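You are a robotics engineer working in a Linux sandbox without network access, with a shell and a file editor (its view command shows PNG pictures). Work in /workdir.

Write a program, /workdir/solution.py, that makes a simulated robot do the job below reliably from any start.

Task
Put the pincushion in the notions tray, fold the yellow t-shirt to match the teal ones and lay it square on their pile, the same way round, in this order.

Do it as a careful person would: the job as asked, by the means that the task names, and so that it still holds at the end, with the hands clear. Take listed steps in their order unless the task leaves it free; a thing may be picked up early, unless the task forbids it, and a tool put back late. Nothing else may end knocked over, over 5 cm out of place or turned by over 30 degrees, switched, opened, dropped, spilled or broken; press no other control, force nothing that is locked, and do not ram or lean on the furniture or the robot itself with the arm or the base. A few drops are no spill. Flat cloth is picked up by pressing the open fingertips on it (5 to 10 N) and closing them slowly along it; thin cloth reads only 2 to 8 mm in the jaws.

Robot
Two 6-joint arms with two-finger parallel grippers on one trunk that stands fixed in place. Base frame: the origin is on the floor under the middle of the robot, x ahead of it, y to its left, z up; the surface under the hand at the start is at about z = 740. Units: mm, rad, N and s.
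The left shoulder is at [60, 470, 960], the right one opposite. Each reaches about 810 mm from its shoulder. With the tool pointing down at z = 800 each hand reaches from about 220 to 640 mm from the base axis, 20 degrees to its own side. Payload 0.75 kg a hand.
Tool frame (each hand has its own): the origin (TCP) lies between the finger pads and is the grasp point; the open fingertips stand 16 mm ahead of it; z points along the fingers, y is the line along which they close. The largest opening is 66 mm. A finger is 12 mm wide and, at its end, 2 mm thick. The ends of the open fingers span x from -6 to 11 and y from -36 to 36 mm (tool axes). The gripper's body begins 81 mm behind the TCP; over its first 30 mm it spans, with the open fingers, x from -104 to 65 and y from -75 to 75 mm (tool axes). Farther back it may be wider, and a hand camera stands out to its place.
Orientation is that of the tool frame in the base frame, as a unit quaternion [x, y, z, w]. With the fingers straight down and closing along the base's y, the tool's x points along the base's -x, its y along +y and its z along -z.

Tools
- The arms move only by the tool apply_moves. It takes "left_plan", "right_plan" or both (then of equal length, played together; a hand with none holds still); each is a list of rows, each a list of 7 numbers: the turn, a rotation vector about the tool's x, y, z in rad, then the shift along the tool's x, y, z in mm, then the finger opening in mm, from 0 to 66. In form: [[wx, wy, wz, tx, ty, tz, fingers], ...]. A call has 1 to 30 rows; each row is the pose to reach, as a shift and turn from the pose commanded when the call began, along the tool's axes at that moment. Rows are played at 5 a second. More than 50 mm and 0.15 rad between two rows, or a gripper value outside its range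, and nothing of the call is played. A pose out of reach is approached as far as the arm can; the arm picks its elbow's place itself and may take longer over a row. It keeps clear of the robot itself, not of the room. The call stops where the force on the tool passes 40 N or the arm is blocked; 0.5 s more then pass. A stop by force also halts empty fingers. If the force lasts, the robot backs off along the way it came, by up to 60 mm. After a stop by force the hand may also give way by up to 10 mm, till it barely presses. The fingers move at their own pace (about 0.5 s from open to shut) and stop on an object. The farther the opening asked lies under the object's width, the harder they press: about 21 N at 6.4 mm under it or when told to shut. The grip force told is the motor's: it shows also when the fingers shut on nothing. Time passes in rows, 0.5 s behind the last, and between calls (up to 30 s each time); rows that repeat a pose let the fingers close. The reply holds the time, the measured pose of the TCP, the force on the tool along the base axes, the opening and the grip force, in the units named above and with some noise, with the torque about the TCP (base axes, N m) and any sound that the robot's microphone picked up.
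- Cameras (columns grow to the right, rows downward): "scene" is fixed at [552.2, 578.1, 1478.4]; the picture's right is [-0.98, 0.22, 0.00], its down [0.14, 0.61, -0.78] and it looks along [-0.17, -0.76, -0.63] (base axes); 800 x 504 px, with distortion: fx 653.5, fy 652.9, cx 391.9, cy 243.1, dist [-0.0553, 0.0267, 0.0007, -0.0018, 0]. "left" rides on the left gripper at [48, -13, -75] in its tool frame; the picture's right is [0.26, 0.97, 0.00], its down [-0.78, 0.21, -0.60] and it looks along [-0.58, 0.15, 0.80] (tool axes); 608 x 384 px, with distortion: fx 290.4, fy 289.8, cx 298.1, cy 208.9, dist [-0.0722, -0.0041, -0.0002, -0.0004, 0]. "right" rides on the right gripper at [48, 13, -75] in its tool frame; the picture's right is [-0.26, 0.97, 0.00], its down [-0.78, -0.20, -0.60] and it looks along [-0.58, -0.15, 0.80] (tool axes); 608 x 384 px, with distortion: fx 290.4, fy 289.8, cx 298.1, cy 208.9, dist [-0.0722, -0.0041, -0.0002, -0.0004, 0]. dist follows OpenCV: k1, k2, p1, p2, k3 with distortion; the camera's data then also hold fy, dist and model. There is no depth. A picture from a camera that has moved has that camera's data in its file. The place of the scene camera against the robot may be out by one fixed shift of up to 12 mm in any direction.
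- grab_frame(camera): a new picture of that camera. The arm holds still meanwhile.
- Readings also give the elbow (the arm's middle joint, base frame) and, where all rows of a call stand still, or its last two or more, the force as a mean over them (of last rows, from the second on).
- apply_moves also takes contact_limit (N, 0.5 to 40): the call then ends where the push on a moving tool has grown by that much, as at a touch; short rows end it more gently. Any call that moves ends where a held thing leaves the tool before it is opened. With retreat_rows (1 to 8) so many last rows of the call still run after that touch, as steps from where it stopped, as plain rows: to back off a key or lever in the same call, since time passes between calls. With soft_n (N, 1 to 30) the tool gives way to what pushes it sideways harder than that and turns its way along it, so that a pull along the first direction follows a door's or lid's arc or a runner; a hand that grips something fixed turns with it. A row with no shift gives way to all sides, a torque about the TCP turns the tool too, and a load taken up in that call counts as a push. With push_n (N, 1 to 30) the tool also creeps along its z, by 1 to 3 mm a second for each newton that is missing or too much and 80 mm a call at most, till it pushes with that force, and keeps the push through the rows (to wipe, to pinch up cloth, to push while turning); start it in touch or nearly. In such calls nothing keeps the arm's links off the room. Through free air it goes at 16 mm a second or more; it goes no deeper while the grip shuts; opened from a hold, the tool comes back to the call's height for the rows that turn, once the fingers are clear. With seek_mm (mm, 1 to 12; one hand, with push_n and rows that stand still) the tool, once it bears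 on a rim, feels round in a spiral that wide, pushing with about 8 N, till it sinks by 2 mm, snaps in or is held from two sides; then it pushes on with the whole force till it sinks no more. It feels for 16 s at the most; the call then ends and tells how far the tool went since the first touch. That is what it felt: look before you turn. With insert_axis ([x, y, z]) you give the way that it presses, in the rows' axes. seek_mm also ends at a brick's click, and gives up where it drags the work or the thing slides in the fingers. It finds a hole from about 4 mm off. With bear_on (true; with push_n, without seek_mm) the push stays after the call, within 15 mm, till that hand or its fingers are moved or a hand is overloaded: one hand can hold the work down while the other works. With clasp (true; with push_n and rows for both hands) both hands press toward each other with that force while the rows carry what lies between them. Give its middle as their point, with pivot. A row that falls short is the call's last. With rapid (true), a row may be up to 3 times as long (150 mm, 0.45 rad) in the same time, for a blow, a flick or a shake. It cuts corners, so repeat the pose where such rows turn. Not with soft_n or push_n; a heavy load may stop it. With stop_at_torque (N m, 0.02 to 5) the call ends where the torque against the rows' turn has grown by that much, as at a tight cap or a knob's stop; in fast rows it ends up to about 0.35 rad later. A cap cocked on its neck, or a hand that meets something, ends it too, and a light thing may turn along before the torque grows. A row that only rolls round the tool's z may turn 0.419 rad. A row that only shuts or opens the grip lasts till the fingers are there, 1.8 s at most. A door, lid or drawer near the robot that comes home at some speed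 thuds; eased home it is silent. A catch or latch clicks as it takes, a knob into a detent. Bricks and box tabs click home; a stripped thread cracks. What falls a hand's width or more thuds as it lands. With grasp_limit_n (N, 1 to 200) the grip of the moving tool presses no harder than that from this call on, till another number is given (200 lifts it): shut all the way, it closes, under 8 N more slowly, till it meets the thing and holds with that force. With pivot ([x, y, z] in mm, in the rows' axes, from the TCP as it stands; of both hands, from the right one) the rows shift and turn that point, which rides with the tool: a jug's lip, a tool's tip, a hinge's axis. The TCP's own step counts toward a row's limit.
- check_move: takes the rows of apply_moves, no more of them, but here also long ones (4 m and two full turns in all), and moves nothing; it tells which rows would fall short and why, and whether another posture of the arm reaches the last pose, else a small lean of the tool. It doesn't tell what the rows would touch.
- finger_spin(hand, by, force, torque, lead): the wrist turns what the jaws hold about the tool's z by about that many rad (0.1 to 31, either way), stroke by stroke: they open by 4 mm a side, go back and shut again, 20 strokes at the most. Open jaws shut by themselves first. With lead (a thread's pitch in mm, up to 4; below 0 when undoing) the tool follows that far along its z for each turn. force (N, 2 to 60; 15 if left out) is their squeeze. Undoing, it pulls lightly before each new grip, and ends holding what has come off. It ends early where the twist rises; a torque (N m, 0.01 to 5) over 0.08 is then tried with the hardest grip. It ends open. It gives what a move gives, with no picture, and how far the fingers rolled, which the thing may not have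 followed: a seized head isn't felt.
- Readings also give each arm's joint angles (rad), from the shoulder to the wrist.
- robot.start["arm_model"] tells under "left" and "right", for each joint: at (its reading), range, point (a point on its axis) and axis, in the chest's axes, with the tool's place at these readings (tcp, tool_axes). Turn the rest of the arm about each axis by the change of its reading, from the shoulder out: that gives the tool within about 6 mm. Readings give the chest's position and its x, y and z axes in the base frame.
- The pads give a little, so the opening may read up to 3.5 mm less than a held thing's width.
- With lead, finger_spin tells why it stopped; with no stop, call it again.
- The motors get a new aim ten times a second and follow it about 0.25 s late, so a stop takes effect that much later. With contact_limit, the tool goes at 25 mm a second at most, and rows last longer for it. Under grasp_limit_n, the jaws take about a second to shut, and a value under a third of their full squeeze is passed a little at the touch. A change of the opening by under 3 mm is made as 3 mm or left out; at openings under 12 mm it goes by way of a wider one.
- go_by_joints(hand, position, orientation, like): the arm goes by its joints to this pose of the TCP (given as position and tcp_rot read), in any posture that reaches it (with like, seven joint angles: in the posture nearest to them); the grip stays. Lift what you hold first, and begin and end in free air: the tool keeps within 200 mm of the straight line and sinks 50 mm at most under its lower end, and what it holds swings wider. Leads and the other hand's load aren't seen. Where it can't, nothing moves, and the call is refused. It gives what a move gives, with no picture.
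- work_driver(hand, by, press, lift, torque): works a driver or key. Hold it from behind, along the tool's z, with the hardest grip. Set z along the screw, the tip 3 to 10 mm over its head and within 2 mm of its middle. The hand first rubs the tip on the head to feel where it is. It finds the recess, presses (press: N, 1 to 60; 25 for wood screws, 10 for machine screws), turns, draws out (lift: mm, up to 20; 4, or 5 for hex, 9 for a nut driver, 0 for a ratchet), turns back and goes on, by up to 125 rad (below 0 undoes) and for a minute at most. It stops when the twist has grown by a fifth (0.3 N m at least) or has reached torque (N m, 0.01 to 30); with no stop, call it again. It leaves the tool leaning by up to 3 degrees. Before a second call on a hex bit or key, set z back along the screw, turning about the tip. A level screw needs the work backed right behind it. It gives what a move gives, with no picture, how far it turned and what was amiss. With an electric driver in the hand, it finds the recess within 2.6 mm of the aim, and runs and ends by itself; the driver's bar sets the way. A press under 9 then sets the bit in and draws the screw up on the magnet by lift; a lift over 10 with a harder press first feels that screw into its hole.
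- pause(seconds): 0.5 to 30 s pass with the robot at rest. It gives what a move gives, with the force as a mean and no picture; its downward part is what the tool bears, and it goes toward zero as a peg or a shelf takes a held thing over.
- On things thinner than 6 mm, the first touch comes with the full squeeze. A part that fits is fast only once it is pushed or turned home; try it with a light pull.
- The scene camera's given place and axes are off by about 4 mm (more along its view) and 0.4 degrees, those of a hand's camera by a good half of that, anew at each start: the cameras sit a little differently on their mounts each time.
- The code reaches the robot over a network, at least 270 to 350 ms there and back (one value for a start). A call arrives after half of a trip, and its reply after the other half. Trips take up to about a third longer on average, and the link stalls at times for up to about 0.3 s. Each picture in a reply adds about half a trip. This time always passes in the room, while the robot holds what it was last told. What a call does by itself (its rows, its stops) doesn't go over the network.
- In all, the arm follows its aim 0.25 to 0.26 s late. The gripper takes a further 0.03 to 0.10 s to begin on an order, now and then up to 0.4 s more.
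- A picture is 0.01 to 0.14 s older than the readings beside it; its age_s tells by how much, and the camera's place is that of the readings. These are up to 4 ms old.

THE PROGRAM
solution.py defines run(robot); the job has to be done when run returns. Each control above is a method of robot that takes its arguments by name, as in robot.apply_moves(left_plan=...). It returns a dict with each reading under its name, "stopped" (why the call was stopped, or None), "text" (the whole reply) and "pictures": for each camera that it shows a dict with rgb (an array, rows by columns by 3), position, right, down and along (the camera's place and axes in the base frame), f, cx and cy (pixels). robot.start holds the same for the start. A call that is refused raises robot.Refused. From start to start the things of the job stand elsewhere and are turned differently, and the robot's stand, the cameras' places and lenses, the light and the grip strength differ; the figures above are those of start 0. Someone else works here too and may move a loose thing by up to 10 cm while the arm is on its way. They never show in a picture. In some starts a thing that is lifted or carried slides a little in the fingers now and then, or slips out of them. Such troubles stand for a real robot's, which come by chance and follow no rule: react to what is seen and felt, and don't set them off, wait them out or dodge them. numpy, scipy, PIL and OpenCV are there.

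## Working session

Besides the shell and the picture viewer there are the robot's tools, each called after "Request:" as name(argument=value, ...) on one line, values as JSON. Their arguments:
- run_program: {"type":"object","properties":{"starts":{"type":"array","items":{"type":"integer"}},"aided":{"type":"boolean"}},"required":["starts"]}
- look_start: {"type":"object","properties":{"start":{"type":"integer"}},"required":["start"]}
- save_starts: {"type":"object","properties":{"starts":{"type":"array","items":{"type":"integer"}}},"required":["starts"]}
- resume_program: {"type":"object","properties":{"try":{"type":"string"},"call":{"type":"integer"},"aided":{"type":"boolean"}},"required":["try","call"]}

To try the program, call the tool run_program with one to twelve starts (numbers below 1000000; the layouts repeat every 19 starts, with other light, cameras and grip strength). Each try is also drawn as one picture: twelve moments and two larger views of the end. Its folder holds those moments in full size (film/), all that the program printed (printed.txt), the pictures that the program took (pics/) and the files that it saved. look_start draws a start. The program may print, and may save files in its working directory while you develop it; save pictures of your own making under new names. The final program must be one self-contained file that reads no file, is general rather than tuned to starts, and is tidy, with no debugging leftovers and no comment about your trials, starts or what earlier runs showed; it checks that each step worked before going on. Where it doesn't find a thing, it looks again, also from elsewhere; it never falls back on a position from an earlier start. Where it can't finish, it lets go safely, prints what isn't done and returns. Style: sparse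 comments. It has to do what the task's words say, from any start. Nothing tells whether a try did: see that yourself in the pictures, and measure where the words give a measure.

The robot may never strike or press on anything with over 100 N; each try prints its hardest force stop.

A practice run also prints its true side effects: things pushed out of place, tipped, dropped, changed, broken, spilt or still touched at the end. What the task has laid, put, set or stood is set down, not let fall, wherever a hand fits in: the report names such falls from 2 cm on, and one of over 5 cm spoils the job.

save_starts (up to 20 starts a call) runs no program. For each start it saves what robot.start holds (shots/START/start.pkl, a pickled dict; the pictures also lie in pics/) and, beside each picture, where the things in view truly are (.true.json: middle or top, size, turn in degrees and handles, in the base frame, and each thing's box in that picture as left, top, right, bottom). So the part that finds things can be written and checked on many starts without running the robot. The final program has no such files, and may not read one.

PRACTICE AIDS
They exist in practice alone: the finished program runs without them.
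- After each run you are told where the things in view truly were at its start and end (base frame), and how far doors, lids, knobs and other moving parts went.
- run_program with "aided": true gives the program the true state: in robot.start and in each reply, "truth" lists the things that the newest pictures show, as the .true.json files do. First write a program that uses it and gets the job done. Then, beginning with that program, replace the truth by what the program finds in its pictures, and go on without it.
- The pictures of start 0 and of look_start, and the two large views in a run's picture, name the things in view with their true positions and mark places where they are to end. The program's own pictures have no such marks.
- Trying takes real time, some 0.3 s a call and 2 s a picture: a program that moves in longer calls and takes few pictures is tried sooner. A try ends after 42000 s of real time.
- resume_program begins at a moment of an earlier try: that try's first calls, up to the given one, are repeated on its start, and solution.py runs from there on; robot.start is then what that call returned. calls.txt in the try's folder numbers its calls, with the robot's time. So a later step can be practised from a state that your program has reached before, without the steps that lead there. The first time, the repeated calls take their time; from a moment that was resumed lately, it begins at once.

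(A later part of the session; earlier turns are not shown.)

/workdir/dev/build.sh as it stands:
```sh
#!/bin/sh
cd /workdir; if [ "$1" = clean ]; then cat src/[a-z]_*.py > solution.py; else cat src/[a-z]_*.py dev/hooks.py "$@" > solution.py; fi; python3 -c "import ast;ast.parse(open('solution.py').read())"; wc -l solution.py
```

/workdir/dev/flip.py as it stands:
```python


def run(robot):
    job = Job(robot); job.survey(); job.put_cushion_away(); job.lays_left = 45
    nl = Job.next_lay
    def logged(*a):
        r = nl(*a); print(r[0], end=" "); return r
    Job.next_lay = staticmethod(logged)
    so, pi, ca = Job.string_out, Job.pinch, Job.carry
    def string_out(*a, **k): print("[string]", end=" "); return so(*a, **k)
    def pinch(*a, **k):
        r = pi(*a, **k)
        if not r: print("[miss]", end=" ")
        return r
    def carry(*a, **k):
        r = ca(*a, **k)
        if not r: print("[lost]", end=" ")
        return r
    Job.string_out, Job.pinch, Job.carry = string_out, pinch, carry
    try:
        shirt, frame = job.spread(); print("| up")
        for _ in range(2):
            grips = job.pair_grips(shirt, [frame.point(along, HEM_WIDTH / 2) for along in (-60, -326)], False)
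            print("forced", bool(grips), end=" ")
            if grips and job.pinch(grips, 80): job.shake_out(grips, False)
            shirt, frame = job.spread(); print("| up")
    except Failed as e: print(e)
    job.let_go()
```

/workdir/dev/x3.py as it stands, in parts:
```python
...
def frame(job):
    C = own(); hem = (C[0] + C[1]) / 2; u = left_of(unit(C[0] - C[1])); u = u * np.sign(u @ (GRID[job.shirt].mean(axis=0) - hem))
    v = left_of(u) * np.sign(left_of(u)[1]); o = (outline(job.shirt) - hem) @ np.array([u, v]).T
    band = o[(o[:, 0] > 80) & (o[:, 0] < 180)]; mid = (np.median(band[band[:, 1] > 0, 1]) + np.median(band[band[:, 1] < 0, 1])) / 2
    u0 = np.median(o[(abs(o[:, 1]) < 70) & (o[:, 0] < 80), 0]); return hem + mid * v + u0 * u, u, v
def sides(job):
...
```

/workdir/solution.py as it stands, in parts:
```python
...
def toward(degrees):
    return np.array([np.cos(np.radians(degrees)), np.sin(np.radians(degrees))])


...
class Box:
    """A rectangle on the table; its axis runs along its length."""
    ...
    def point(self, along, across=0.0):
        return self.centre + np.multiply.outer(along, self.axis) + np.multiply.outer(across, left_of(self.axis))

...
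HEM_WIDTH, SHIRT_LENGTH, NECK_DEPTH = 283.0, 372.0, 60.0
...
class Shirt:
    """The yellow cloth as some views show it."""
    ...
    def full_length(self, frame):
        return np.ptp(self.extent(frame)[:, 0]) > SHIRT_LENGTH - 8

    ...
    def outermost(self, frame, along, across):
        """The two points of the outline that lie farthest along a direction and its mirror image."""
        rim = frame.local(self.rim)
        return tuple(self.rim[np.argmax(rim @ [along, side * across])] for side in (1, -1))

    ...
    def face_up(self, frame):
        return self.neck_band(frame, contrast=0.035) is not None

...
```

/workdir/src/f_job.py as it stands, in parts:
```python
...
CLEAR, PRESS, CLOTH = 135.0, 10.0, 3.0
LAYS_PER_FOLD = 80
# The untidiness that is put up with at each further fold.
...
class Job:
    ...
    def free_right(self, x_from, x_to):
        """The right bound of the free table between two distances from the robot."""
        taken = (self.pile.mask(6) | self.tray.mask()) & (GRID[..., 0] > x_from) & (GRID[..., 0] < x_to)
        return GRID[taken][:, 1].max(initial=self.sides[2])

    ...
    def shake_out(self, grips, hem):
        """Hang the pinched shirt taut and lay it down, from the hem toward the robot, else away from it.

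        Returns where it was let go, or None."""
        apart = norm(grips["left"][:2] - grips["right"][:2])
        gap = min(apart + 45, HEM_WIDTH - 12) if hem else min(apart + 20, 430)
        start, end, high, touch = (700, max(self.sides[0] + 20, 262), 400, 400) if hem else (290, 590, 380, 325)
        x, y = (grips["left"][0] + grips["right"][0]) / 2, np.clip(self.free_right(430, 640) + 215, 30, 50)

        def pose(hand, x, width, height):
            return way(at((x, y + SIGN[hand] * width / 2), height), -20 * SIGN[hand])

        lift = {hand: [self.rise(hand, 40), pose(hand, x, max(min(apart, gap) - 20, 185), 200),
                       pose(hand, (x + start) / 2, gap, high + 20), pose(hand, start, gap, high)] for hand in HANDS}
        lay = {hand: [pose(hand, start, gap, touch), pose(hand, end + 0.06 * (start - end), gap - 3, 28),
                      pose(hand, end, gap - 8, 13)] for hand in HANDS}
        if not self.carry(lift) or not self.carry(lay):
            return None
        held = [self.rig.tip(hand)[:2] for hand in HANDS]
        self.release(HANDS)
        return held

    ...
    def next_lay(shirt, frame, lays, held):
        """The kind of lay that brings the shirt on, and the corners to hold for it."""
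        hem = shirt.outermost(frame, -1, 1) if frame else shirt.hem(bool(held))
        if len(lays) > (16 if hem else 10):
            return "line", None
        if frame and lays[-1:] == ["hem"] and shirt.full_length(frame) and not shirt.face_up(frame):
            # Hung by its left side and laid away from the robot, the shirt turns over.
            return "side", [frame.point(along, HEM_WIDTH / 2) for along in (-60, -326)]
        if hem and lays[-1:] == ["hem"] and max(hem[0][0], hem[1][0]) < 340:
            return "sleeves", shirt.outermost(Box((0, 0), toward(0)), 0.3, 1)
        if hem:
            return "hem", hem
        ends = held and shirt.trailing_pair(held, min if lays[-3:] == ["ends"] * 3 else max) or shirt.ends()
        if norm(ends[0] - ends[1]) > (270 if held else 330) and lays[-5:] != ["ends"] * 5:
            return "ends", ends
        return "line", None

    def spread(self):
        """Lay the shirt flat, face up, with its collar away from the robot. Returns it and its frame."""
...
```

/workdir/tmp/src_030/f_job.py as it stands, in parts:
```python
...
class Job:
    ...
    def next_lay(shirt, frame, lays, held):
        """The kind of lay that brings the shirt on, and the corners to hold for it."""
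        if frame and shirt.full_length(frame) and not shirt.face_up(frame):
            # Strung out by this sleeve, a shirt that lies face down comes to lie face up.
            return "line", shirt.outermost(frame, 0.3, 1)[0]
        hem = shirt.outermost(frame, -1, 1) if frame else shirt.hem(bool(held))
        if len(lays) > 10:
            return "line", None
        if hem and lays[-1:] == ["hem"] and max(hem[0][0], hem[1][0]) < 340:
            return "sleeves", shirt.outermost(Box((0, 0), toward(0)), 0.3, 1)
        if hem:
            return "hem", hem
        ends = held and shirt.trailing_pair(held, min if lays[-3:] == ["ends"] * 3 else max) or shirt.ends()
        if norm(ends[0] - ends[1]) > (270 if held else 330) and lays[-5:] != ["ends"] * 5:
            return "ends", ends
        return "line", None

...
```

Request:
run_program(starts=[3,15,11,6])

```text
start 3: the program ran to its end; ended at 523 s after 202 calls; force stops 0; side effects: none; picture: runs/042_start3/film.png
truly, at the start (base frame, mm): pincushion middle [307.0, 95.0, 756.0], turned -28.0 degrees; notions tray top [553.0, -401.0, 745.0], turned -57.0 degrees; yellow t-shirt middle [359.0, -178.0, 770.0], its own corners (two of the hem, then the upper outer ends) [[305.0, -195.0, 741.0], [316.0, -132.0, 741.0], [339.0, -83.0, 741.0], [404.0, -195.0, 741.0]], the middle of its top edge [346.0, -127.0, 773.0], 21% lying open; notions tray middle [553.0, -401.0, 751.0], turned -57.0 degrees; folded teal t-shirt middle [324.0, -542.0, 770.0], turned -81.0 degrees; folded teal t-shirt middle [320.0, -546.0, 750.0], turned -83.0 degrees; binding reel middle [593.0, -435.0, 753.0], turned -72.0 degrees
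truly, at the end (base frame, mm): pincushion middle [532.0, -378.0, 761.0], turned -85.0 degrees; notions tray top [553.0, -401.0, 745.0], turned -57.0 degrees; yellow t-shirt middle [443.0, 33.0, 745.0], its own corners (two of the hem, then the upper outer ends) [[245.0, 179.0, 744.0], [242.0, -96.0, 750.0], [531.0, -116.0, 751.0], [502.0, 164.0, 741.0]], the middle of its top edge [621.0, 29.0, 742.0], 90% lying open
line [string] ends ends hem sleeves hem | up
forced True [miss] hem sleeves hem sleeves hem | up
forced True hem hem [string] ends ends ends hem | up

start 15: the program ran to its end; ended at 1144 s after 430 calls; force stops 0; side effects: none; picture: runs/042_start15/film.png
truly, at the start (base frame, mm): pincushion middle [226.0, 223.0, 756.0], turned -90.0 degrees; notions tray top [567.0, -247.0, 745.0], turned -118.0 degrees; yellow t-shirt middle [343.0, -18.0, 770.0], its own corners (two of the hem, then the upper outer ends) [[286.0, -15.0, 741.0], [319.0, 40.0, 741.0], [358.0, 78.0, 741.0], [379.0, -49.0, 741.0]], the middle of its top edge [349.0, 35.0, 772.0], 21% lying open; folded teal t-shirt middle [324.0, -361.0, 770.0], turned -74.0 degrees; folded teal t-shirt middle [320.0, -365.0, 750.0], turned -76.0 degrees; binding reel middle [556.0, -299.0, 753.0], turned -133.0 degrees; notions tray middle [567.0, -247.0, 751.0], turned -118.0 degrees
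truly, at the end (base frame, mm): pincushion middle [590.0, -245.0, 761.0], turned -137.0 degrees; notions tray top [574.0, -268.0, 745.0], turned -124.0 degrees; yellow t-shirt middle [524.0, 54.0, 747.0], its own corners (two of the hem, then the upper outer ends) [[345.0, -64.0, 742.0], [389.0, 214.0, 755.0], [600.0, 208.0, 753.0], [597.0, -151.0, 760.0]], the middle of its top edge [503.0, 33.0, 747.0], 65% lying open; folded teal t-shirt middle [324.0, -361.0, 770.0], turned -74.0 degrees; folded teal t-shirt middle [320.0, -365.0, 750.0], turned -76.0 degrees
line [string] ends hem hem [string] ends ends hem side hem hem sleeves hem side ends ends line [string] ends hem hem sleeves hem side hem [miss] hem ends ends hem sleeves line [string] line [string] ends ends hem sleeves hem side [lost] line [string] line [string] ends ends ends line [string] ends ends ends the t-shirt could not be spread out

start 11: the program ran to its end; ended at 1003 s after 362 calls; force stops 0; side effects: none; picture: runs/042_start11/film.png
truly, at the start (base frame, mm): pincushion middle [291.0, 281.0, 756.0], turned -164.0 degrees; notions tray top [559.0, -308.0, 745.0], turned -102.0 degrees; yellow t-shirt middle [370.0, -57.0, 770.0], its own corners (two of the hem, then the upper outer ends) [[317.0, -80.0, 741.0], [322.0, -16.0, 741.0], [340.0, 36.0, 741.0], [416.0, -69.0, 741.0]], the middle of its top edge [351.0, -7.0, 773.0], 22% lying open; folded teal t-shirt middle [299.0, -260.0, 770.0], turned -86.0 degrees; folded teal t-shirt middle [295.0, -267.0, 750.0], turned -89.0 degrees; notions tray middle [559.0, -308.0, 751.0], turned -102.0 degrees; binding reel middle [563.0, -360.0, 753.0], turned -117.0 degrees
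truly, at the end (base frame, mm): pincushion middle [564.0, -276.0, 761.0], turned 127.0 degrees; notions tray top [559.0, -308.0, 745.0], turned -102.0 degrees; yellow t-shirt middle [456.0, 29.0, 746.0], its own corners (two of the hem, then the upper outer ends) [[259.0, 171.0, 742.0], [257.0, -97.0, 748.0], [552.0, -123.0, 750.0], [519.0, 164.0, 741.0]], the middle of its top edge [632.0, 21.0, 742.0], 89% lying open; folded teal t-shirt middle [299.0, -262.0, 770.0], turned -87.0 degrees; folded teal t-shirt middle [295.0, -268.0, 750.0], turned -89.0 degrees
line [string] ends ends hem | up
forced True ends ends hem sleeves hem | up
forced True hem sleeves hem side ends ends ends line [string] ends hem side ends ends ends line [string] ends hem side hem hem sleeves hem side hem sleeves hem | up

start 6: the program ran to its end; ended at 928 s after 349 calls; force stops 0; side effects: none; picture: runs/042_start6/film.png
truly, at the start (base frame, mm): pincushion middle [270.0, 206.0, 756.0], turned -138.0 degrees; notions tray top [606.0, -446.0, 745.0], turned -126.0 degrees; yellow t-shirt middle [382.0, -97.0, 770.0], its own corners (two of the hem, then the upper outer ends) [[332.0, -123.0, 741.0], [332.0, -59.0, 741.0], [346.0, -6.0, 741.0], [429.0, -105.0, 741.0]], the middle of its top edge [361.0, -48.0, 772.0], 22% lying open; folded teal t-shirt middle [363.0, -457.0, 770.0], turned -76.0 degrees; folded teal t-shirt middle [359.0, -461.0, 750.0], turned -79.0 degrees; notions tray middle [606.0, -446.0, 751.0], turned -126.0 degrees; binding reel middle [589.0, -495.0, 753.0], turned -141.0 degrees
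truly, at the end (base frame, mm): pincushion middle [624.0, -421.0, 761.0], turned 152.0 degrees; notions tray top [606.0, -446.0, 745.0], turned -126.0 degrees; yellow t-shirt middle [448.0, 51.0, 745.0], its own corners (two of the hem, then the upper outer ends) [[278.0, 175.0, 752.0], [257.0, -106.0, 752.0], [533.0, -125.0, 741.0], [512.0, 195.0, 741.0]], the middle of its top edge [626.0, 67.0, 742.0], 92% lying open; folded teal t-shirt middle [363.0, -457.0, 770.0], turned -76.0 degrees; folded teal t-shirt middle [359.0, -461.0, 750.0], turned -79.0 degrees
line [string] ends ends hem sleeves hem sleeves hem | up
forced True ends ends ends line [string] ends ends ends ends ends hem sleeves hem sleeves hem sleeves hem | up
forced True [lost] hem sleeves hem sleeves hem sleeves hem sleeves hem | up
```

```bash
cd /workdir; python3 dev/looks.py 042 15; cp tmp/a.png tmp/a1.png; python3 dev/looks.py 042 11;  cp tmp/a.png tmp/a2.png; python3 dev/looks.py 042 6;  cp tmp/a.png tmp/a3.png; python3 dev/looks.py 042 3;  cp tmp/a.png tmp/a4.png
```

```text
sides [ 168.  828. -631.  365.]
sides [ 168.  834. -633.  367.]
sides [ 214.  875. -683.  310.]
sides [ 176.  837. -738.  264.]
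```

View /workdir/tmp/a1.png

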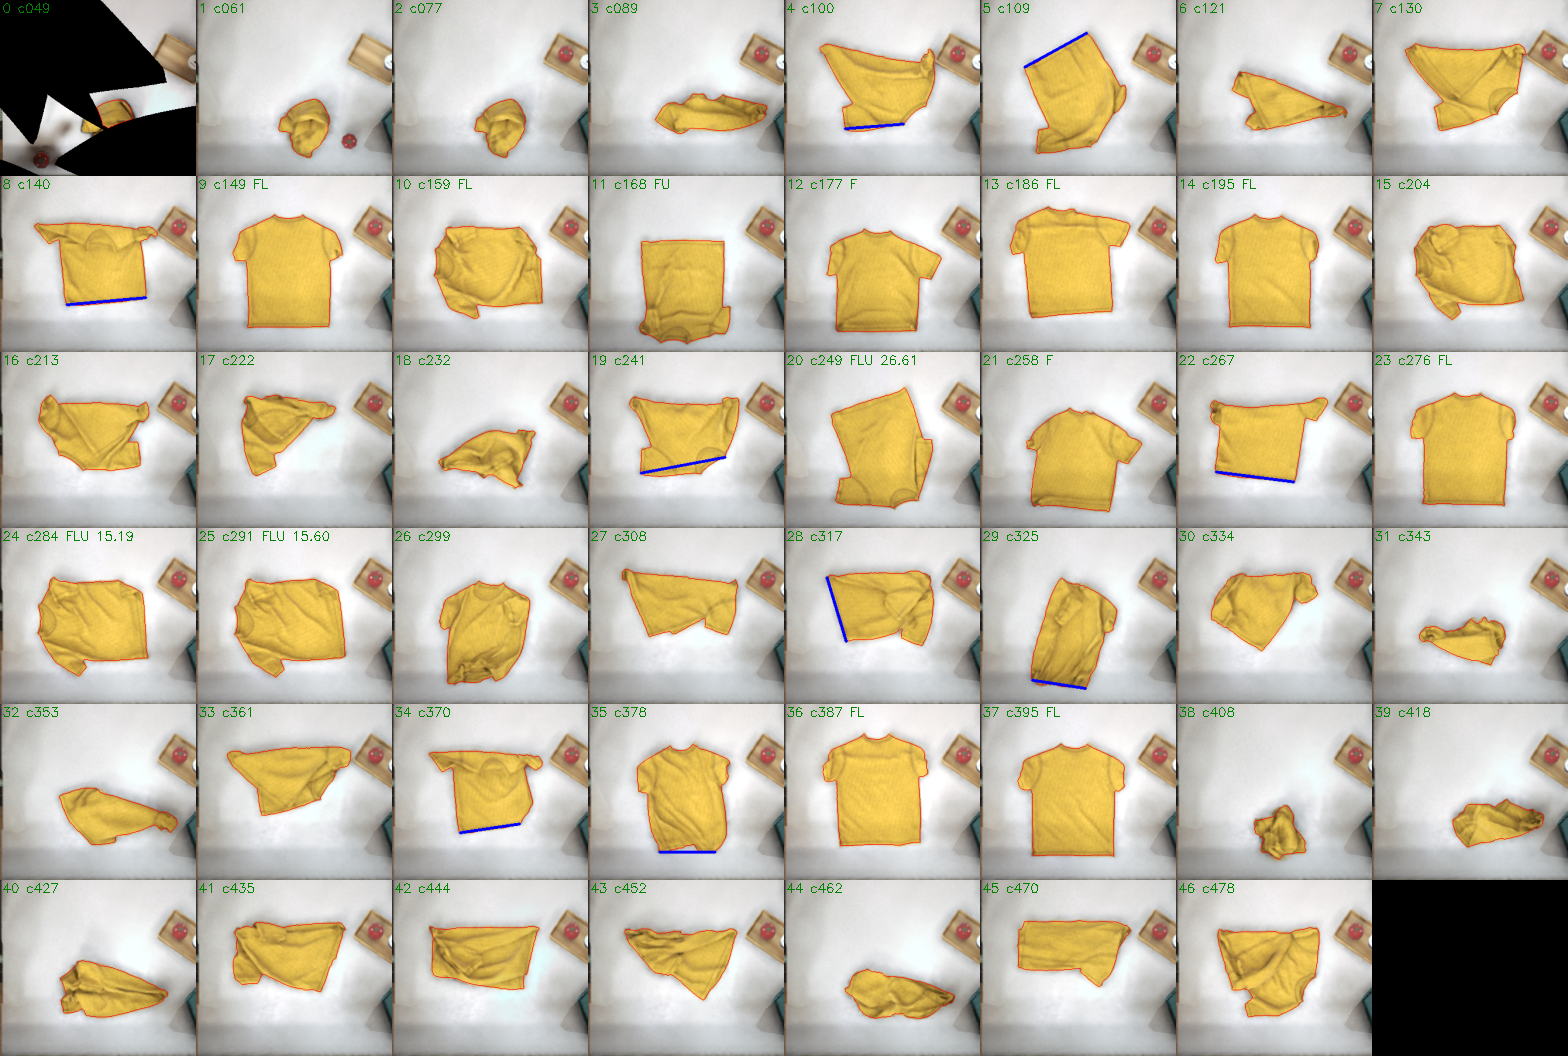

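View /workdir/tmp/a2.png

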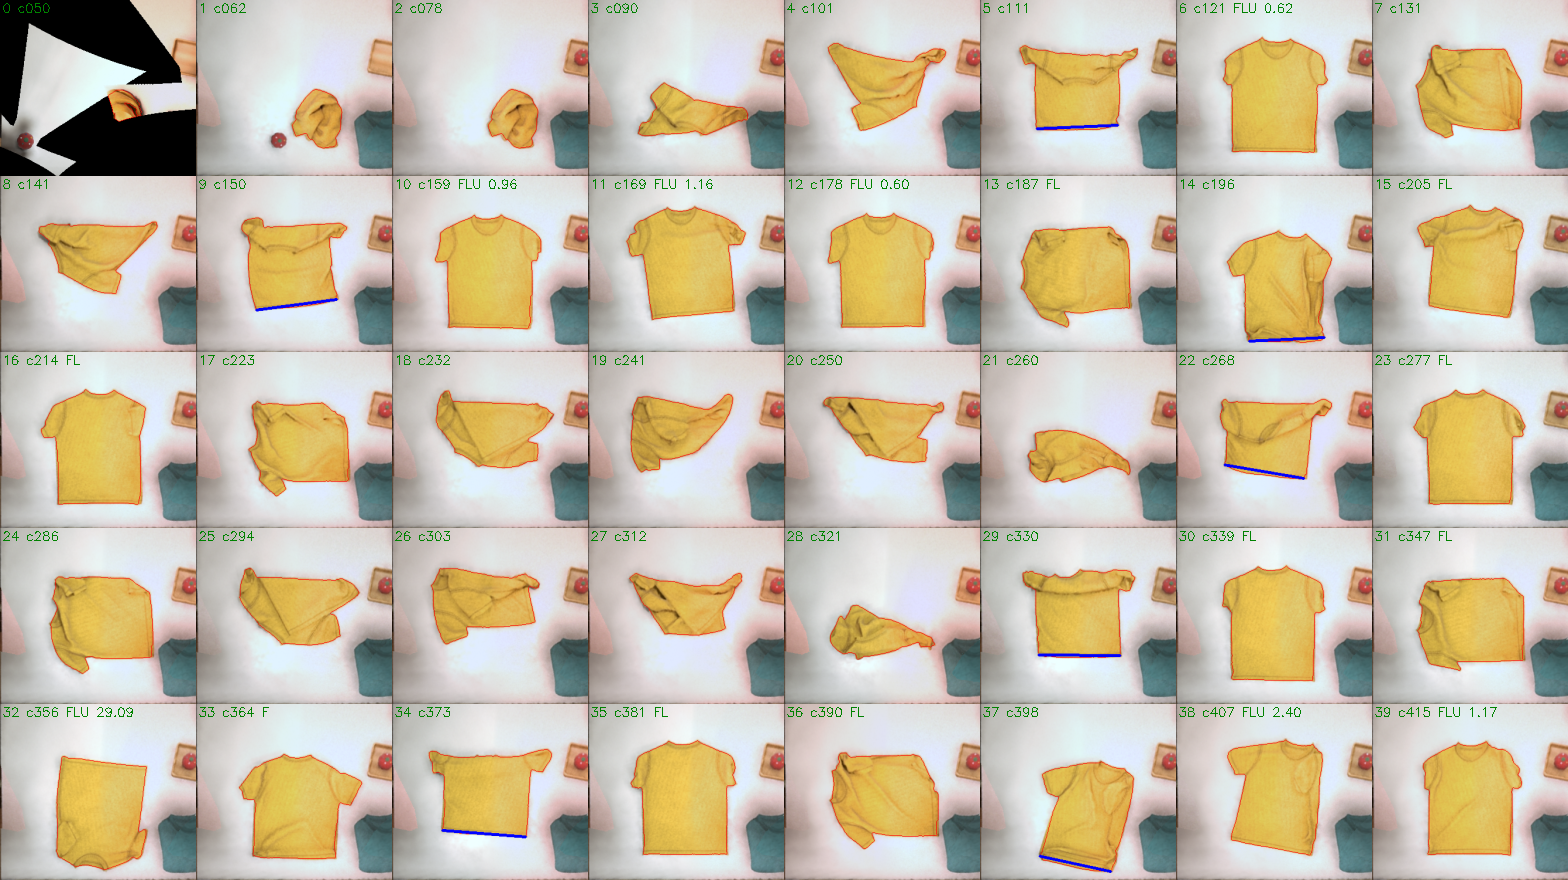

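View /workdir/tmp/a3.png

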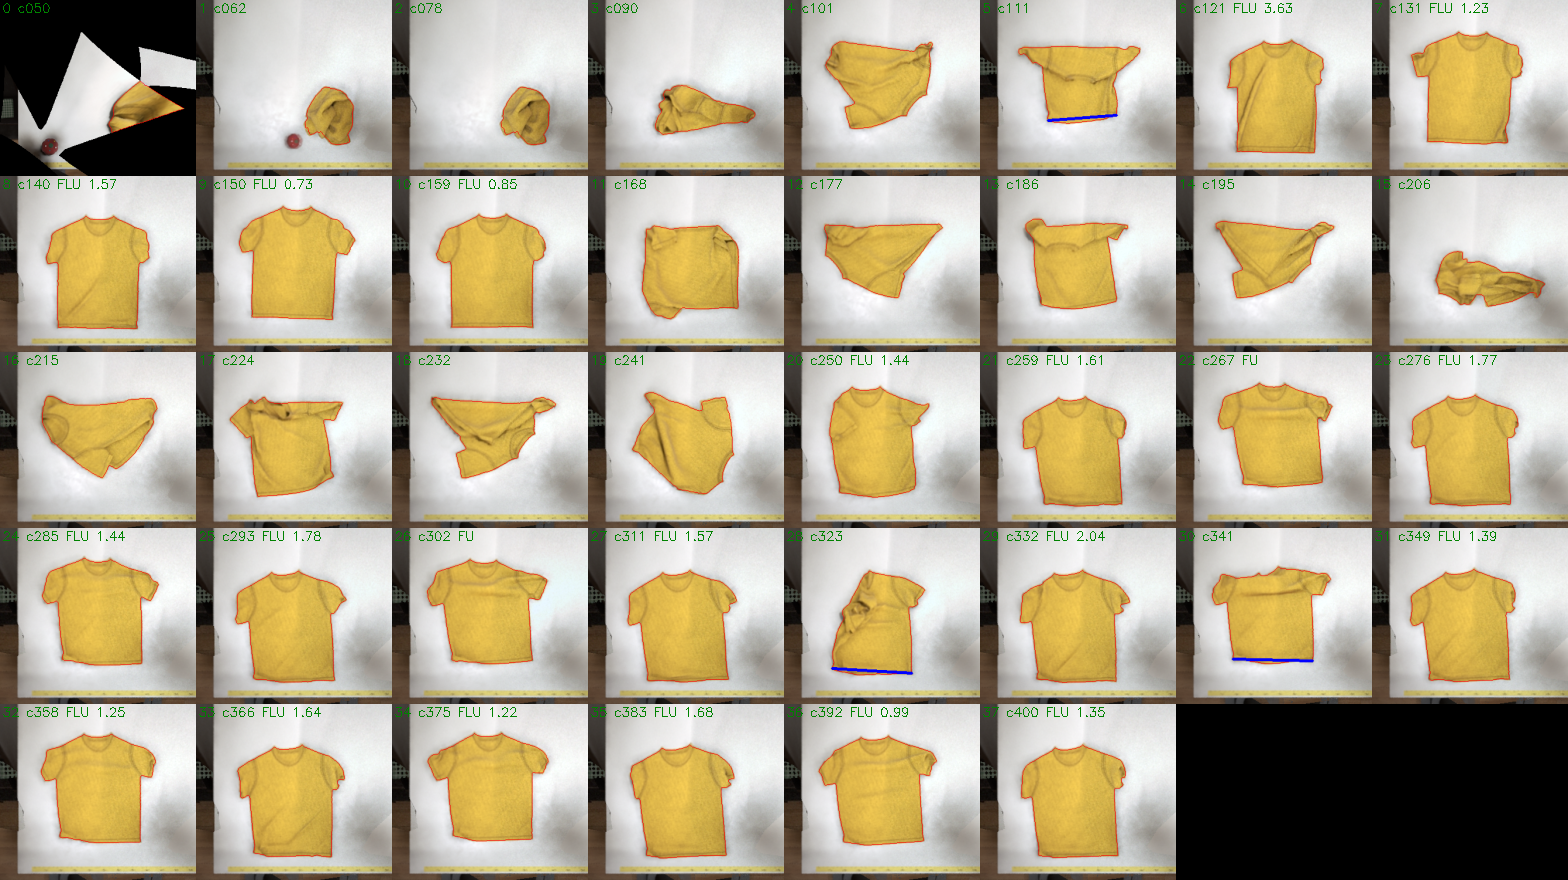

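View /workdir/tmp/a4.png

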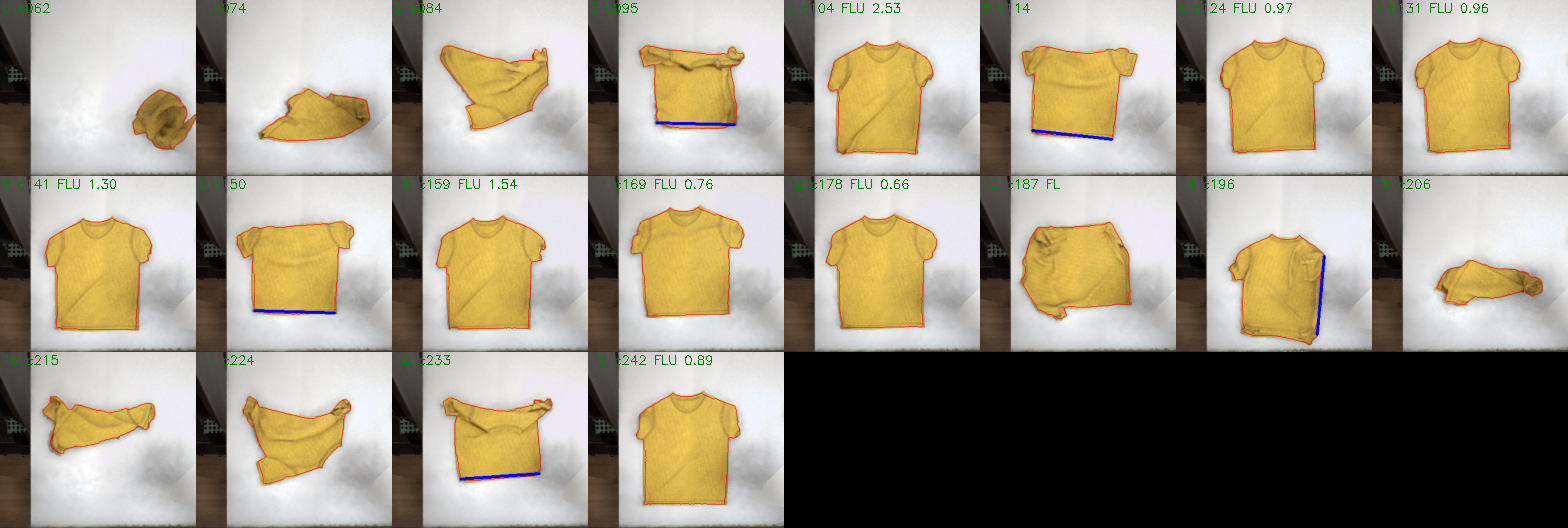

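```bash
cd /workdir && python3 - <<'E'
p='src/f_job.py'; s=open(p).read()
old=s[s.index('        hem = shirt.outermost(frame, -1, 1) if frame else shirt.hem(bool(held))\n'):s.index('        if hem:\n            return "hem", hem')]
new='''        if lays[-1:] == ["side"]:
            return "hem", shirt.outermost(Box((0, 0), toward(90)), -1, 0.8)
        hem = shirt.outermost(frame, -1, 1) if frame else shirt.hem(bool(held))
        if len(lays) > 10 + 4 * ("side" in lays):
            return "line", None
        if lays[-1:] == ["hem"]:
            turned = lays[-2:-1] == ["side"]
            if frame and not turned and shirt.full_length(frame) and not shirt.face_up(frame):
                # Hung by its left side and laid away from the robot, it turns over, with its hem to the right.
                return "side", [frame.point(along, HEM_WIDTH / 2) for along in (-60, -326)]
            if turned or hem and max(hem[0][0], hem[1][0]) < 340:
                return "sleeves", shirt.outermost(Box((0, 0), toward(0)), 0.3, 1)
'''
s=s.replace(old,new)
s=s.replace('''            if frame and not turned and shirt.full_length(frame) and not shirt.face_up(frame):''','''            if not turned and frame and frame.axis[0] > 0.9 and shirt.full_length(frame) and not shirt.face_up(frame):''')
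old='''        x, y = (grips["left"][0] + grips["right"][0]) / 2, np.clip(self.free_right(430, 640) + 215, 30, 50)
'''
new='''        x, free = (grips["left"][0] + grips["right"][0]) / 2, self.free_right(430, 640)
        y = max(np.clip(free + 215, 30, 50), min(free + gap / 2 + 35, self.sides[3] - gap / 2 - 50))
'''
assert old in s; s=s.replace(old,new)
open(p,'w').write(s)
p='dev/flip.py'; s=open(p).read()
old=s[s.index('        shirt, frame = job.spread(); print("| up")\n        for'):s.index('    except Failed')]
new='''        job.spread(); print("| up")
        fu = Shirt.face_up; ce = Shirt.centred
        Shirt.face_up = lambda s, f: not fu(s, f); Shirt.centred = lambda s, f, *a: f; ro = Shirt.roughness; Shirt.roughness = lambda *a: 0
        job.spread(); print("| down")
        Shirt.face_up, Shirt.centred, Shirt.roughness = fu, ce, ro
        job.spread(); print("| up")
'''
open(p,'w').write(s.replace(old,new).replace('job.lays_left = 45','job.lays_left = 26'))
E
sed -n '/def next_lay/,/def spread/p' src/f_job.py; cat src/[a-z]_*.py dev/flip.py > solution.py; python3 -c "exec(open('solution.py').read())"
```

```text
    def next_lay(shirt, frame, lays, held):
        """The kind of lay that brings the shirt on, and the corners to hold for it."""
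        if lays[-1:] == ["side"]:
            return "hem", shirt.outermost(Box((0, 0), toward(90)), -1, 0.8)
        hem = shirt.outermost(frame, -1, 1) if frame else shirt.hem(bool(held))
        if len(lays) > 10 + 4 * ("side" in lays):
            return "line", None
        if lays[-1:] == ["hem"]:
            turned = lays[-2:-1] == ["side"]
            if not turned and frame and frame.axis[0] > 0.9 and shirt.full_length(frame) and not shirt.face_up(frame):
                # Hung by its left side and laid away from the robot, it turns over, with its hem to the right.
                return "side", [frame.point(along, HEM_WIDTH / 2) for along in (-60, -326)]
            if turned or hem and max(hem[0][0], hem[1][0]) < 340:
                return "sleeves", shirt.outermost(Box((0, 0), toward(0)), 0.3, 1)
        if hem:
            return "hem", hem
        ends = held and shirt.trailing_pair(held, min if lays[-3:] == ["ends"] * 3 else max) or shirt.ends()
        if norm(ends[0] - ends[1]) > (270 if held else 330) and lays[-5:] != ["ends"] * 5:
            return "ends", ends
        return "line", None

    def spread(self):
```

Request:
run_program(starts=[3,15,11,6])

```text
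start 3: the program ran to its end; ended at 433 s after 169 calls; force stops 0; side effects: none; picture: runs/043_start3/film.png
truly, at the start (base frame, mm): pincushion middle [307.0, 95.0, 756.0], turned -28.0 degrees; notions tray top [553.0, -401.0, 745.0], turned -57.0 degrees; yellow t-shirt middle [359.0, -178.0, 770.0], its own corners (two of the hem, then the upper outer ends) [[305.0, -195.0, 741.0], [316.0, -132.0, 741.0], [339.0, -83.0, 741.0], [404.0, -195.0, 741.0]], the middle of its top edge [346.0, -127.0, 773.0], 21% lying open; notions tray middle [553.0, -401.0, 751.0], turned -57.0 degrees; folded teal t-shirt middle [324.0, -542.0, 770.0], turned -81.0 degrees; folded teal t-shirt middle [320.0, -546.0, 750.0], turned -83.0 degrees; binding reel middle [593.0, -435.0, 753.0], turned -72.0 degrees
truly, at the end (base frame, mm): pincushion middle [530.0, -381.0, 761.0], turned -85.0 degrees; notions tray top [553.0, -401.0, 745.0], turned -57.0 degrees; yellow t-shirt middle [450.0, 38.0, 745.0], its own corners (two of the hem, then the upper outer ends) [[253.0, 180.0, 744.0], [247.0, -96.0, 751.0], [559.0, -152.0, 752.0], [531.0, 159.0, 741.0]], the middle of its top edge [626.0, 34.0, 742.0], 90% lying open
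line [string] ends ends hem | up
hem side hem sleeves hem | down
hem side hem sleeves hem | up

start 15: the program ran to its end; ended at 483 s after 199 calls; force stops 0; side effects: none; picture: runs/043_start15/film.png
truly, at the start (base frame, mm): pincushion middle [226.0, 223.0, 756.0], turned -90.0 degrees; notions tray top [567.0, -247.0, 745.0], turned -118.0 degrees; yellow t-shirt middle [343.0, -18.0, 770.0], its own corners (two of the hem, then the upper outer ends) [[286.0, -15.0, 741.0], [319.0, 40.0, 741.0], [358.0, 78.0, 741.0], [379.0, -49.0, 741.0]], the middle of its top edge [349.0, 35.0, 772.0], 21% lying open; folded teal t-shirt middle [324.0, -361.0, 770.0], turned -74.0 degrees; folded teal t-shirt middle [320.0, -365.0, 750.0], turned -76.0 degrees; binding reel middle [556.0, -299.0, 753.0], turned -133.0 degrees; notions tray middle [567.0, -247.0, 751.0], turned -118.0 degrees
truly, at the end (base frame, mm): pincushion middle [580.0, -227.0, 761.0], turned -134.0 degrees; notions tray top [567.0, -247.0, 745.0], turned -118.0 degrees; yellow t-shirt middle [453.0, 51.0, 745.0], its own corners (two of the hem, then the upper outer ends) [[254.0, 192.0, 742.0], [252.0, -90.0, 742.0], [523.0, -106.0, 741.0], [521.0, 187.0, 741.0]], the middle of its top edge [630.0, 53.0, 742.0], 92% lying open; folded teal t-shirt middle [324.0, -361.0, 770.0], turned -74.0 degrees; folded teal t-shirt middle [320.0, -365.0, 750.0], turned -76.0 degrees
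line [string] ends ends hem sleeves hem | up
hem side hem | down
hem side [string] ends ends hem sleeves hem | up

start 11: the program ran to its end; ended at 513 s after 212 calls; force stops 0; side effects: none; picture: runs/043_start11/film.png
truly, at the start (base frame, mm): pincushion middle [291.0, 281.0, 756.0], turned -164.0 degrees; notions tray top [559.0, -308.0, 745.0], turned -102.0 degrees; yellow t-shirt middle [370.0, -57.0, 770.0], its own corners (two of the hem, then the upper outer ends) [[317.0, -80.0, 741.0], [322.0, -16.0, 741.0], [340.0, 36.0, 741.0], [416.0, -69.0, 741.0]], the middle of its top edge [351.0, -7.0, 773.0], 22% lying open; folded teal t-shirt middle [299.0, -260.0, 770.0], turned -86.0 degrees; folded teal t-shirt middle [295.0, -267.0, 750.0], turned -89.0 degrees; notions tray middle [559.0, -308.0, 751.0], turned -102.0 degrees; binding reel middle [563.0, -360.0, 753.0], turned -117.0 degrees
truly, at the end (base frame, mm): pincushion middle [565.0, -278.0, 761.0], turned 126.0 degrees; notions tray top [558.0, -307.0, 745.0], turned -102.0 degrees; yellow t-shirt middle [455.0, 33.0, 745.0], its own corners (two of the hem, then the upper outer ends) [[253.0, 177.0, 742.0], [257.0, -97.0, 746.0], [534.0, -121.0, 741.0], [527.0, 170.0, 741.0]], the middle of its top edge [634.0, 32.0, 742.0], 93% lying open; folded teal t-shirt middle [299.0, -260.0, 770.0], turned -86.0 degrees; folded teal t-shirt middle [295.0, -267.0, 750.0], turned -89.0 degrees
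line [string] ends ends hem | up
hem side hem | down
hem side hem sleeves hem sleeves hem | up

start 6: the program ran to its end; ended at 753 s after 290 calls; force stops 0; side effects: none; picture: runs/043_start6/film.png
truly, at the start (base frame, mm): pincushion middle [270.0, 206.0, 756.0], turned -138.0 degrees; notions tray top [606.0, -446.0, 745.0], turned -126.0 degrees; yellow t-shirt middle [382.0, -97.0, 770.0], its own corners (two of the hem, then the upper outer ends) [[332.0, -123.0, 741.0], [332.0, -59.0, 741.0], [346.0, -6.0, 741.0], [429.0, -105.0, 741.0]], the middle of its top edge [361.0, -48.0, 772.0], 22% lying open; folded teal t-shirt middle [363.0, -457.0, 770.0], turned -76.0 degrees; folded teal t-shirt middle [359.0, -461.0, 750.0], turned -79.0 degrees; notions tray middle [606.0, -446.0, 751.0], turned -126.0 degrees; binding reel middle [589.0, -495.0, 753.0], turned -141.0 degrees
truly, at the end (base frame, mm): pincushion middle [628.0, -419.0, 761.0], turned 135.0 degrees; notions tray top [606.0, -446.0, 745.0], turned -126.0 degrees; yellow t-shirt middle [456.0, 28.0, 745.0], its own corners (two of the hem, then the upper outer ends) [[260.0, 162.0, 742.0], [255.0, -101.0, 745.0], [575.0, -60.0, 749.0], [533.0, 150.0, 741.0]], the middle of its top edge [629.0, 15.0, 742.0], 87% lying open; folded teal t-shirt middle [363.0, -457.0, 770.0], turned -76.0 degrees; folded teal t-shirt middle [359.0, -461.0, 750.0], turned -79.0 degrees
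line [string] ends hem sleeves hem | up
hem side hem sleeves hem | down
hem side hem [lost] line [string] ends hem side hem sleeves hem sleeves hem sleeves hem sleeves hem the t-shirt could not be spread out
```

```bash
cd /workdir; dev/build.sh clean; python3 dev/looks.py 043 6
```

```text
1424 solution.py
sides [ 214.  875. -682.  310.]
```

View /workdir/tmp/a.png

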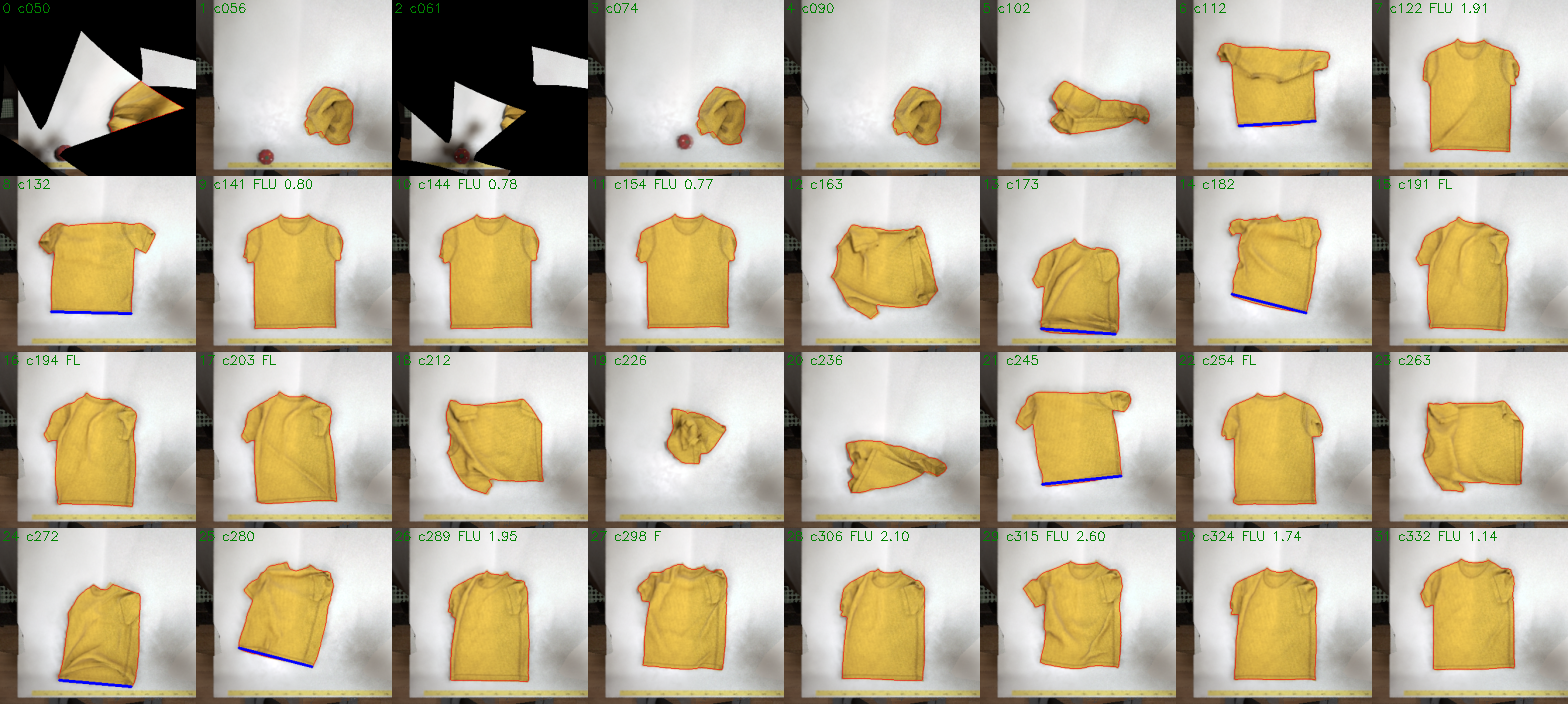

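```bash
cd /workdir && cp -r src tmp/src_flip && python3 - <<'E'
p='src/f_job.py'; s=open(p).read(); o=open('tmp/src_039/f_job.py').read()
cut=lambda t:t[t.index('    def next_lay'):t.index('    def spread')]
new=cut(o).replace('if frame and shirt.full_length(frame) and not shirt.face_up(frame):','if frame and lays[-1:] == ["hem"] and shirt.full_length(frame) and not shirt.face_up(frame):')
s=s.replace(cut(s),new).replace('LAYS_PER_FOLD = 80','LAYS_PER_FOLD = 100')
open(p,'w').write(s)
E
dev/build.sh clean; diff tmp/solution_040.py solution.py; python3 -c "exec(open('solution.py').read())"; cp solution.py tmp/solution_044.py
```

```text
1420 solution.py
779,780c779,781
<         return max((overhang / [14, 10]).max(), -overhang.min() / 14, np.abs(overhang.sum(axis=0)).max() / 22,
<                    gaps / 0.17, dent / 21, notch / 14, abs(pile.local(band)[1] - bounds[:, 1].mean()) / 18)
---
>         return max((overhang / [[14, 10], [17, 10]]).max(), -overhang.min() / 14,
>                    np.abs(overhang.sum(axis=0)).max() / 22, gaps / 0.17, dent / 21, notch / 14,
>                    abs(pile.local(band)[1] - bounds[:, 1].mean()) / 18)
818c819
< LAYS = 70
---
> LAYS_PER_FOLD = 100
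842c843
<         self.grip_height, self.misses, self.lays_left = 0.0, 0, LAYS
---
>         self.grip_height, self.misses, self.lays_left = 0.0, 0, 0
1146c1147,1148
<         x, y = (grips["left"][0] + grips["right"][0]) / 2, np.clip(self.free_right(430, 640) + 215, 30, 50)
---
>         x, free = (grips["left"][0] + grips["right"][0]) / 2, self.free_right(430, 640)
>         y = max(np.clip(free + 215, 30, 50), min(free + gap / 2 + 35, self.sides[3] - gap / 2 - 50))
1164c1166
<         if frame and shirt.full_length(frame) and not shirt.face_up(frame):
---
>         if frame and lays[-1:] == ["hem"] and shirt.full_length(frame) and not shirt.face_up(frame):
1384c1386
<             strip = None
---
>             strip, self.lays_left = None, LAYS_PER_FOLD
```

Request:
run_program(starts=[668,680,671,676])

```text
start 668: the program ran to its end; ended at 2580 s after 994 calls; force stops 0; side effects: none; picture: runs/044_start668/film.png
truly, at the start (base frame, mm): pincushion middle [307.0, 95.0, 756.0], turned -28.0 degrees; notions tray top [553.0, -401.0, 745.0], turned -57.0 degrees; yellow t-shirt middle [359.0, -178.0, 770.0], its own corners (two of the hem, then the upper outer ends) [[305.0, -195.0, 741.0], [316.0, -132.0, 741.0], [339.0, -83.0, 741.0], [404.0, -195.0, 741.0]], the middle of its top edge [346.0, -127.0, 773.0], 21% lying open; folded teal t-shirt middle [324.0, -542.0, 770.0], turned -81.0 degrees; folded teal t-shirt middle [320.0, -546.0, 750.0], turned -83.0 degrees; notions tray middle [553.0, -401.0, 751.0], turned -57.0 degrees; binding reel middle [593.0, -435.0, 753.0], turned -72.0 degrees
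truly, at the end (base frame, mm): pincushion middle [530.0, -391.0, 761.0], turned -86.0 degrees; notions tray top [553.0, -401.0, 745.0], turned -57.0 degrees; yellow t-shirt middle [343.0, -537.0, 798.0], its own corners (two of the hem, then the upper outer ends) [[406.0, -488.0, 802.0], [415.0, -566.0, 792.0], [390.0, -540.0, 794.0], [401.0, -524.0, 793.0]], the middle of its top edge [455.0, -538.0, 778.0], 29% lying open
Done: the pincushion is in the tray, and the yellow t-shirt is folded on the pile.

start 680: the program ran to its end; ended at 379 s after 160 calls; force stops 0; side effects: none; picture: runs/044_start680/film.png
truly, at the start (base frame, mm): pincushion middle [226.0, 223.0, 756.0], turned -90.0 degrees; notions tray top [567.0, -247.0, 745.0], turned -118.0 degrees; yellow t-shirt middle [343.0, -18.0, 770.0], its own corners (two of the hem, then the upper outer ends) [[286.0, -15.0, 741.0], [319.0, 40.0, 741.0], [358.0, 78.0, 741.0], [379.0, -49.0, 741.0]], the middle of its top edge [349.0, 35.0, 772.0], 21% lying open; folded teal t-shirt middle [324.0, -361.0, 770.0], turned -74.0 degrees; folded teal t-shirt middle [320.0, -365.0, 750.0], turned -76.0 degrees; notions tray middle [567.0, -247.0, 751.0], turned -118.0 degrees; binding reel middle [556.0, -299.0, 753.0], turned -133.0 degrees
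truly, at the end (base frame, mm): pincushion middle [562.0, -236.0, 761.0], turned -165.0 degrees; notions tray top [567.0, -247.0, 745.0], turned -118.0 degrees; yellow t-shirt middle [313.0, -373.0, 799.0], its own corners (two of the hem, then the upper outer ends) [[363.0, -332.0, 782.0], [388.0, -398.0, 789.0], [354.0, -357.0, 798.0], [377.0, -393.0, 799.0]], the middle of its top edge [414.0, -337.0, 782.0], 28% lying open; folded teal t-shirt middle [324.0, -360.0, 770.0], turned -77.0 degrees; folded teal t-shirt middle [319.0, -357.0, 750.0], turned -77.0 degrees
Done: the pincushion is in the tray, and the yellow t-shirt is folded on the pile.

start 671: the program ran to its end; ended at 395 s after 167 calls; force stops 0; side effects: none; picture: runs/044_start671/film.png
truly, at the start (base frame, mm): pincushion middle [271.0, 206.0, 756.0], turned -138.0 degrees; notions tray top [606.0, -446.0, 745.0], turned -126.0 degrees; yellow t-shirt middle [382.0, -97.0, 770.0], its own corners (two of the hem, then the upper outer ends) [[332.0, -123.0, 741.0], [332.0, -59.0, 741.0], [346.0, -6.0, 741.0], [429.0, -105.0, 741.0]], the middle of its top edge [361.0, -48.0, 772.0], 22% lying open; folded teal t-shirt middle [363.0, -457.0, 770.0], turned -76.0 degrees; folded teal t-shirt middle [359.0, -462.0, 750.0], turned -79.0 degrees
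truly, at the end (base frame, mm): pincushion middle [626.0, -421.0, 761.0], turned 151.0 degrees; notions tray top [606.0, -446.0, 745.0], turned -126.0 degrees; yellow t-shirt middle [360.0, -458.0, 796.0], its own corners (two of the hem, then the upper outer ends) [[422.0, -396.0, 785.0], [436.0, -521.0, 784.0], [406.0, -442.0, 790.0], [407.0, -440.0, 798.0]], the middle of its top edge [468.0, -438.0, 783.0], 32% lying open; folded teal t-shirt middle [367.0, -450.0, 770.0], turned -76.0 degrees; folded teal t-shirt middle [367.0, -443.0, 750.0], turned -78.0 degrees
Done: the pincushion is in the tray, and the yellow t-shirt is folded on the pile.

start 676: the program ran to its end; ended at 819 s after 337 calls; force stops 0; side effects: none; picture: runs/044_start676/film.png
truly, at the start (base frame, mm): pincushion middle [291.0, 281.0, 756.0], turned -164.0 degrees; notions tray top [558.0, -308.0, 745.0], turned -102.0 degrees; yellow t-shirt middle [370.0, -57.0, 770.0], its own corners (two of the hem, then the upper outer ends) [[317.0, -80.0, 741.0], [322.0, -16.0, 741.0], [340.0, 35.0, 741.0], [416.0, -69.0, 741.0]], the middle of its top edge [351.0, -8.0, 773.0], 22% lying open; folded teal t-shirt middle [299.0, -260.0, 770.0], turned -86.0 degrees; folded teal t-shirt middle [295.0, -267.0, 750.0], turned -89.0 degrees; notions tray middle [558.0, -308.0, 751.0], turned -102.0 degrees
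truly, at the end (base frame, mm): pincushion middle [551.0, -294.0, 761.0], turned 126.0 degrees; notions tray top [559.0, -308.0, 745.0], turned -102.0 degrees; yellow t-shirt middle [295.0, -255.0, 794.0], its own corners (two of the hem, then the upper outer ends) [[397.0, -203.0, 790.0], [371.0, -348.0, 797.0], [315.0, -198.0, 791.0], [319.0, -290.0, 801.0]], the middle of its top edge [395.0, -260.0, 782.0], 28% lying open; folded teal t-shirt middle [298.0, -255.0, 770.0], turned -88.0 degrees; folded teal t-shirt middle [303.0, -253.0, 750.0], turned -88.0 degrees
Done: the pincushion is in the tray, and the yellow t-shirt is folded on the pile.
```

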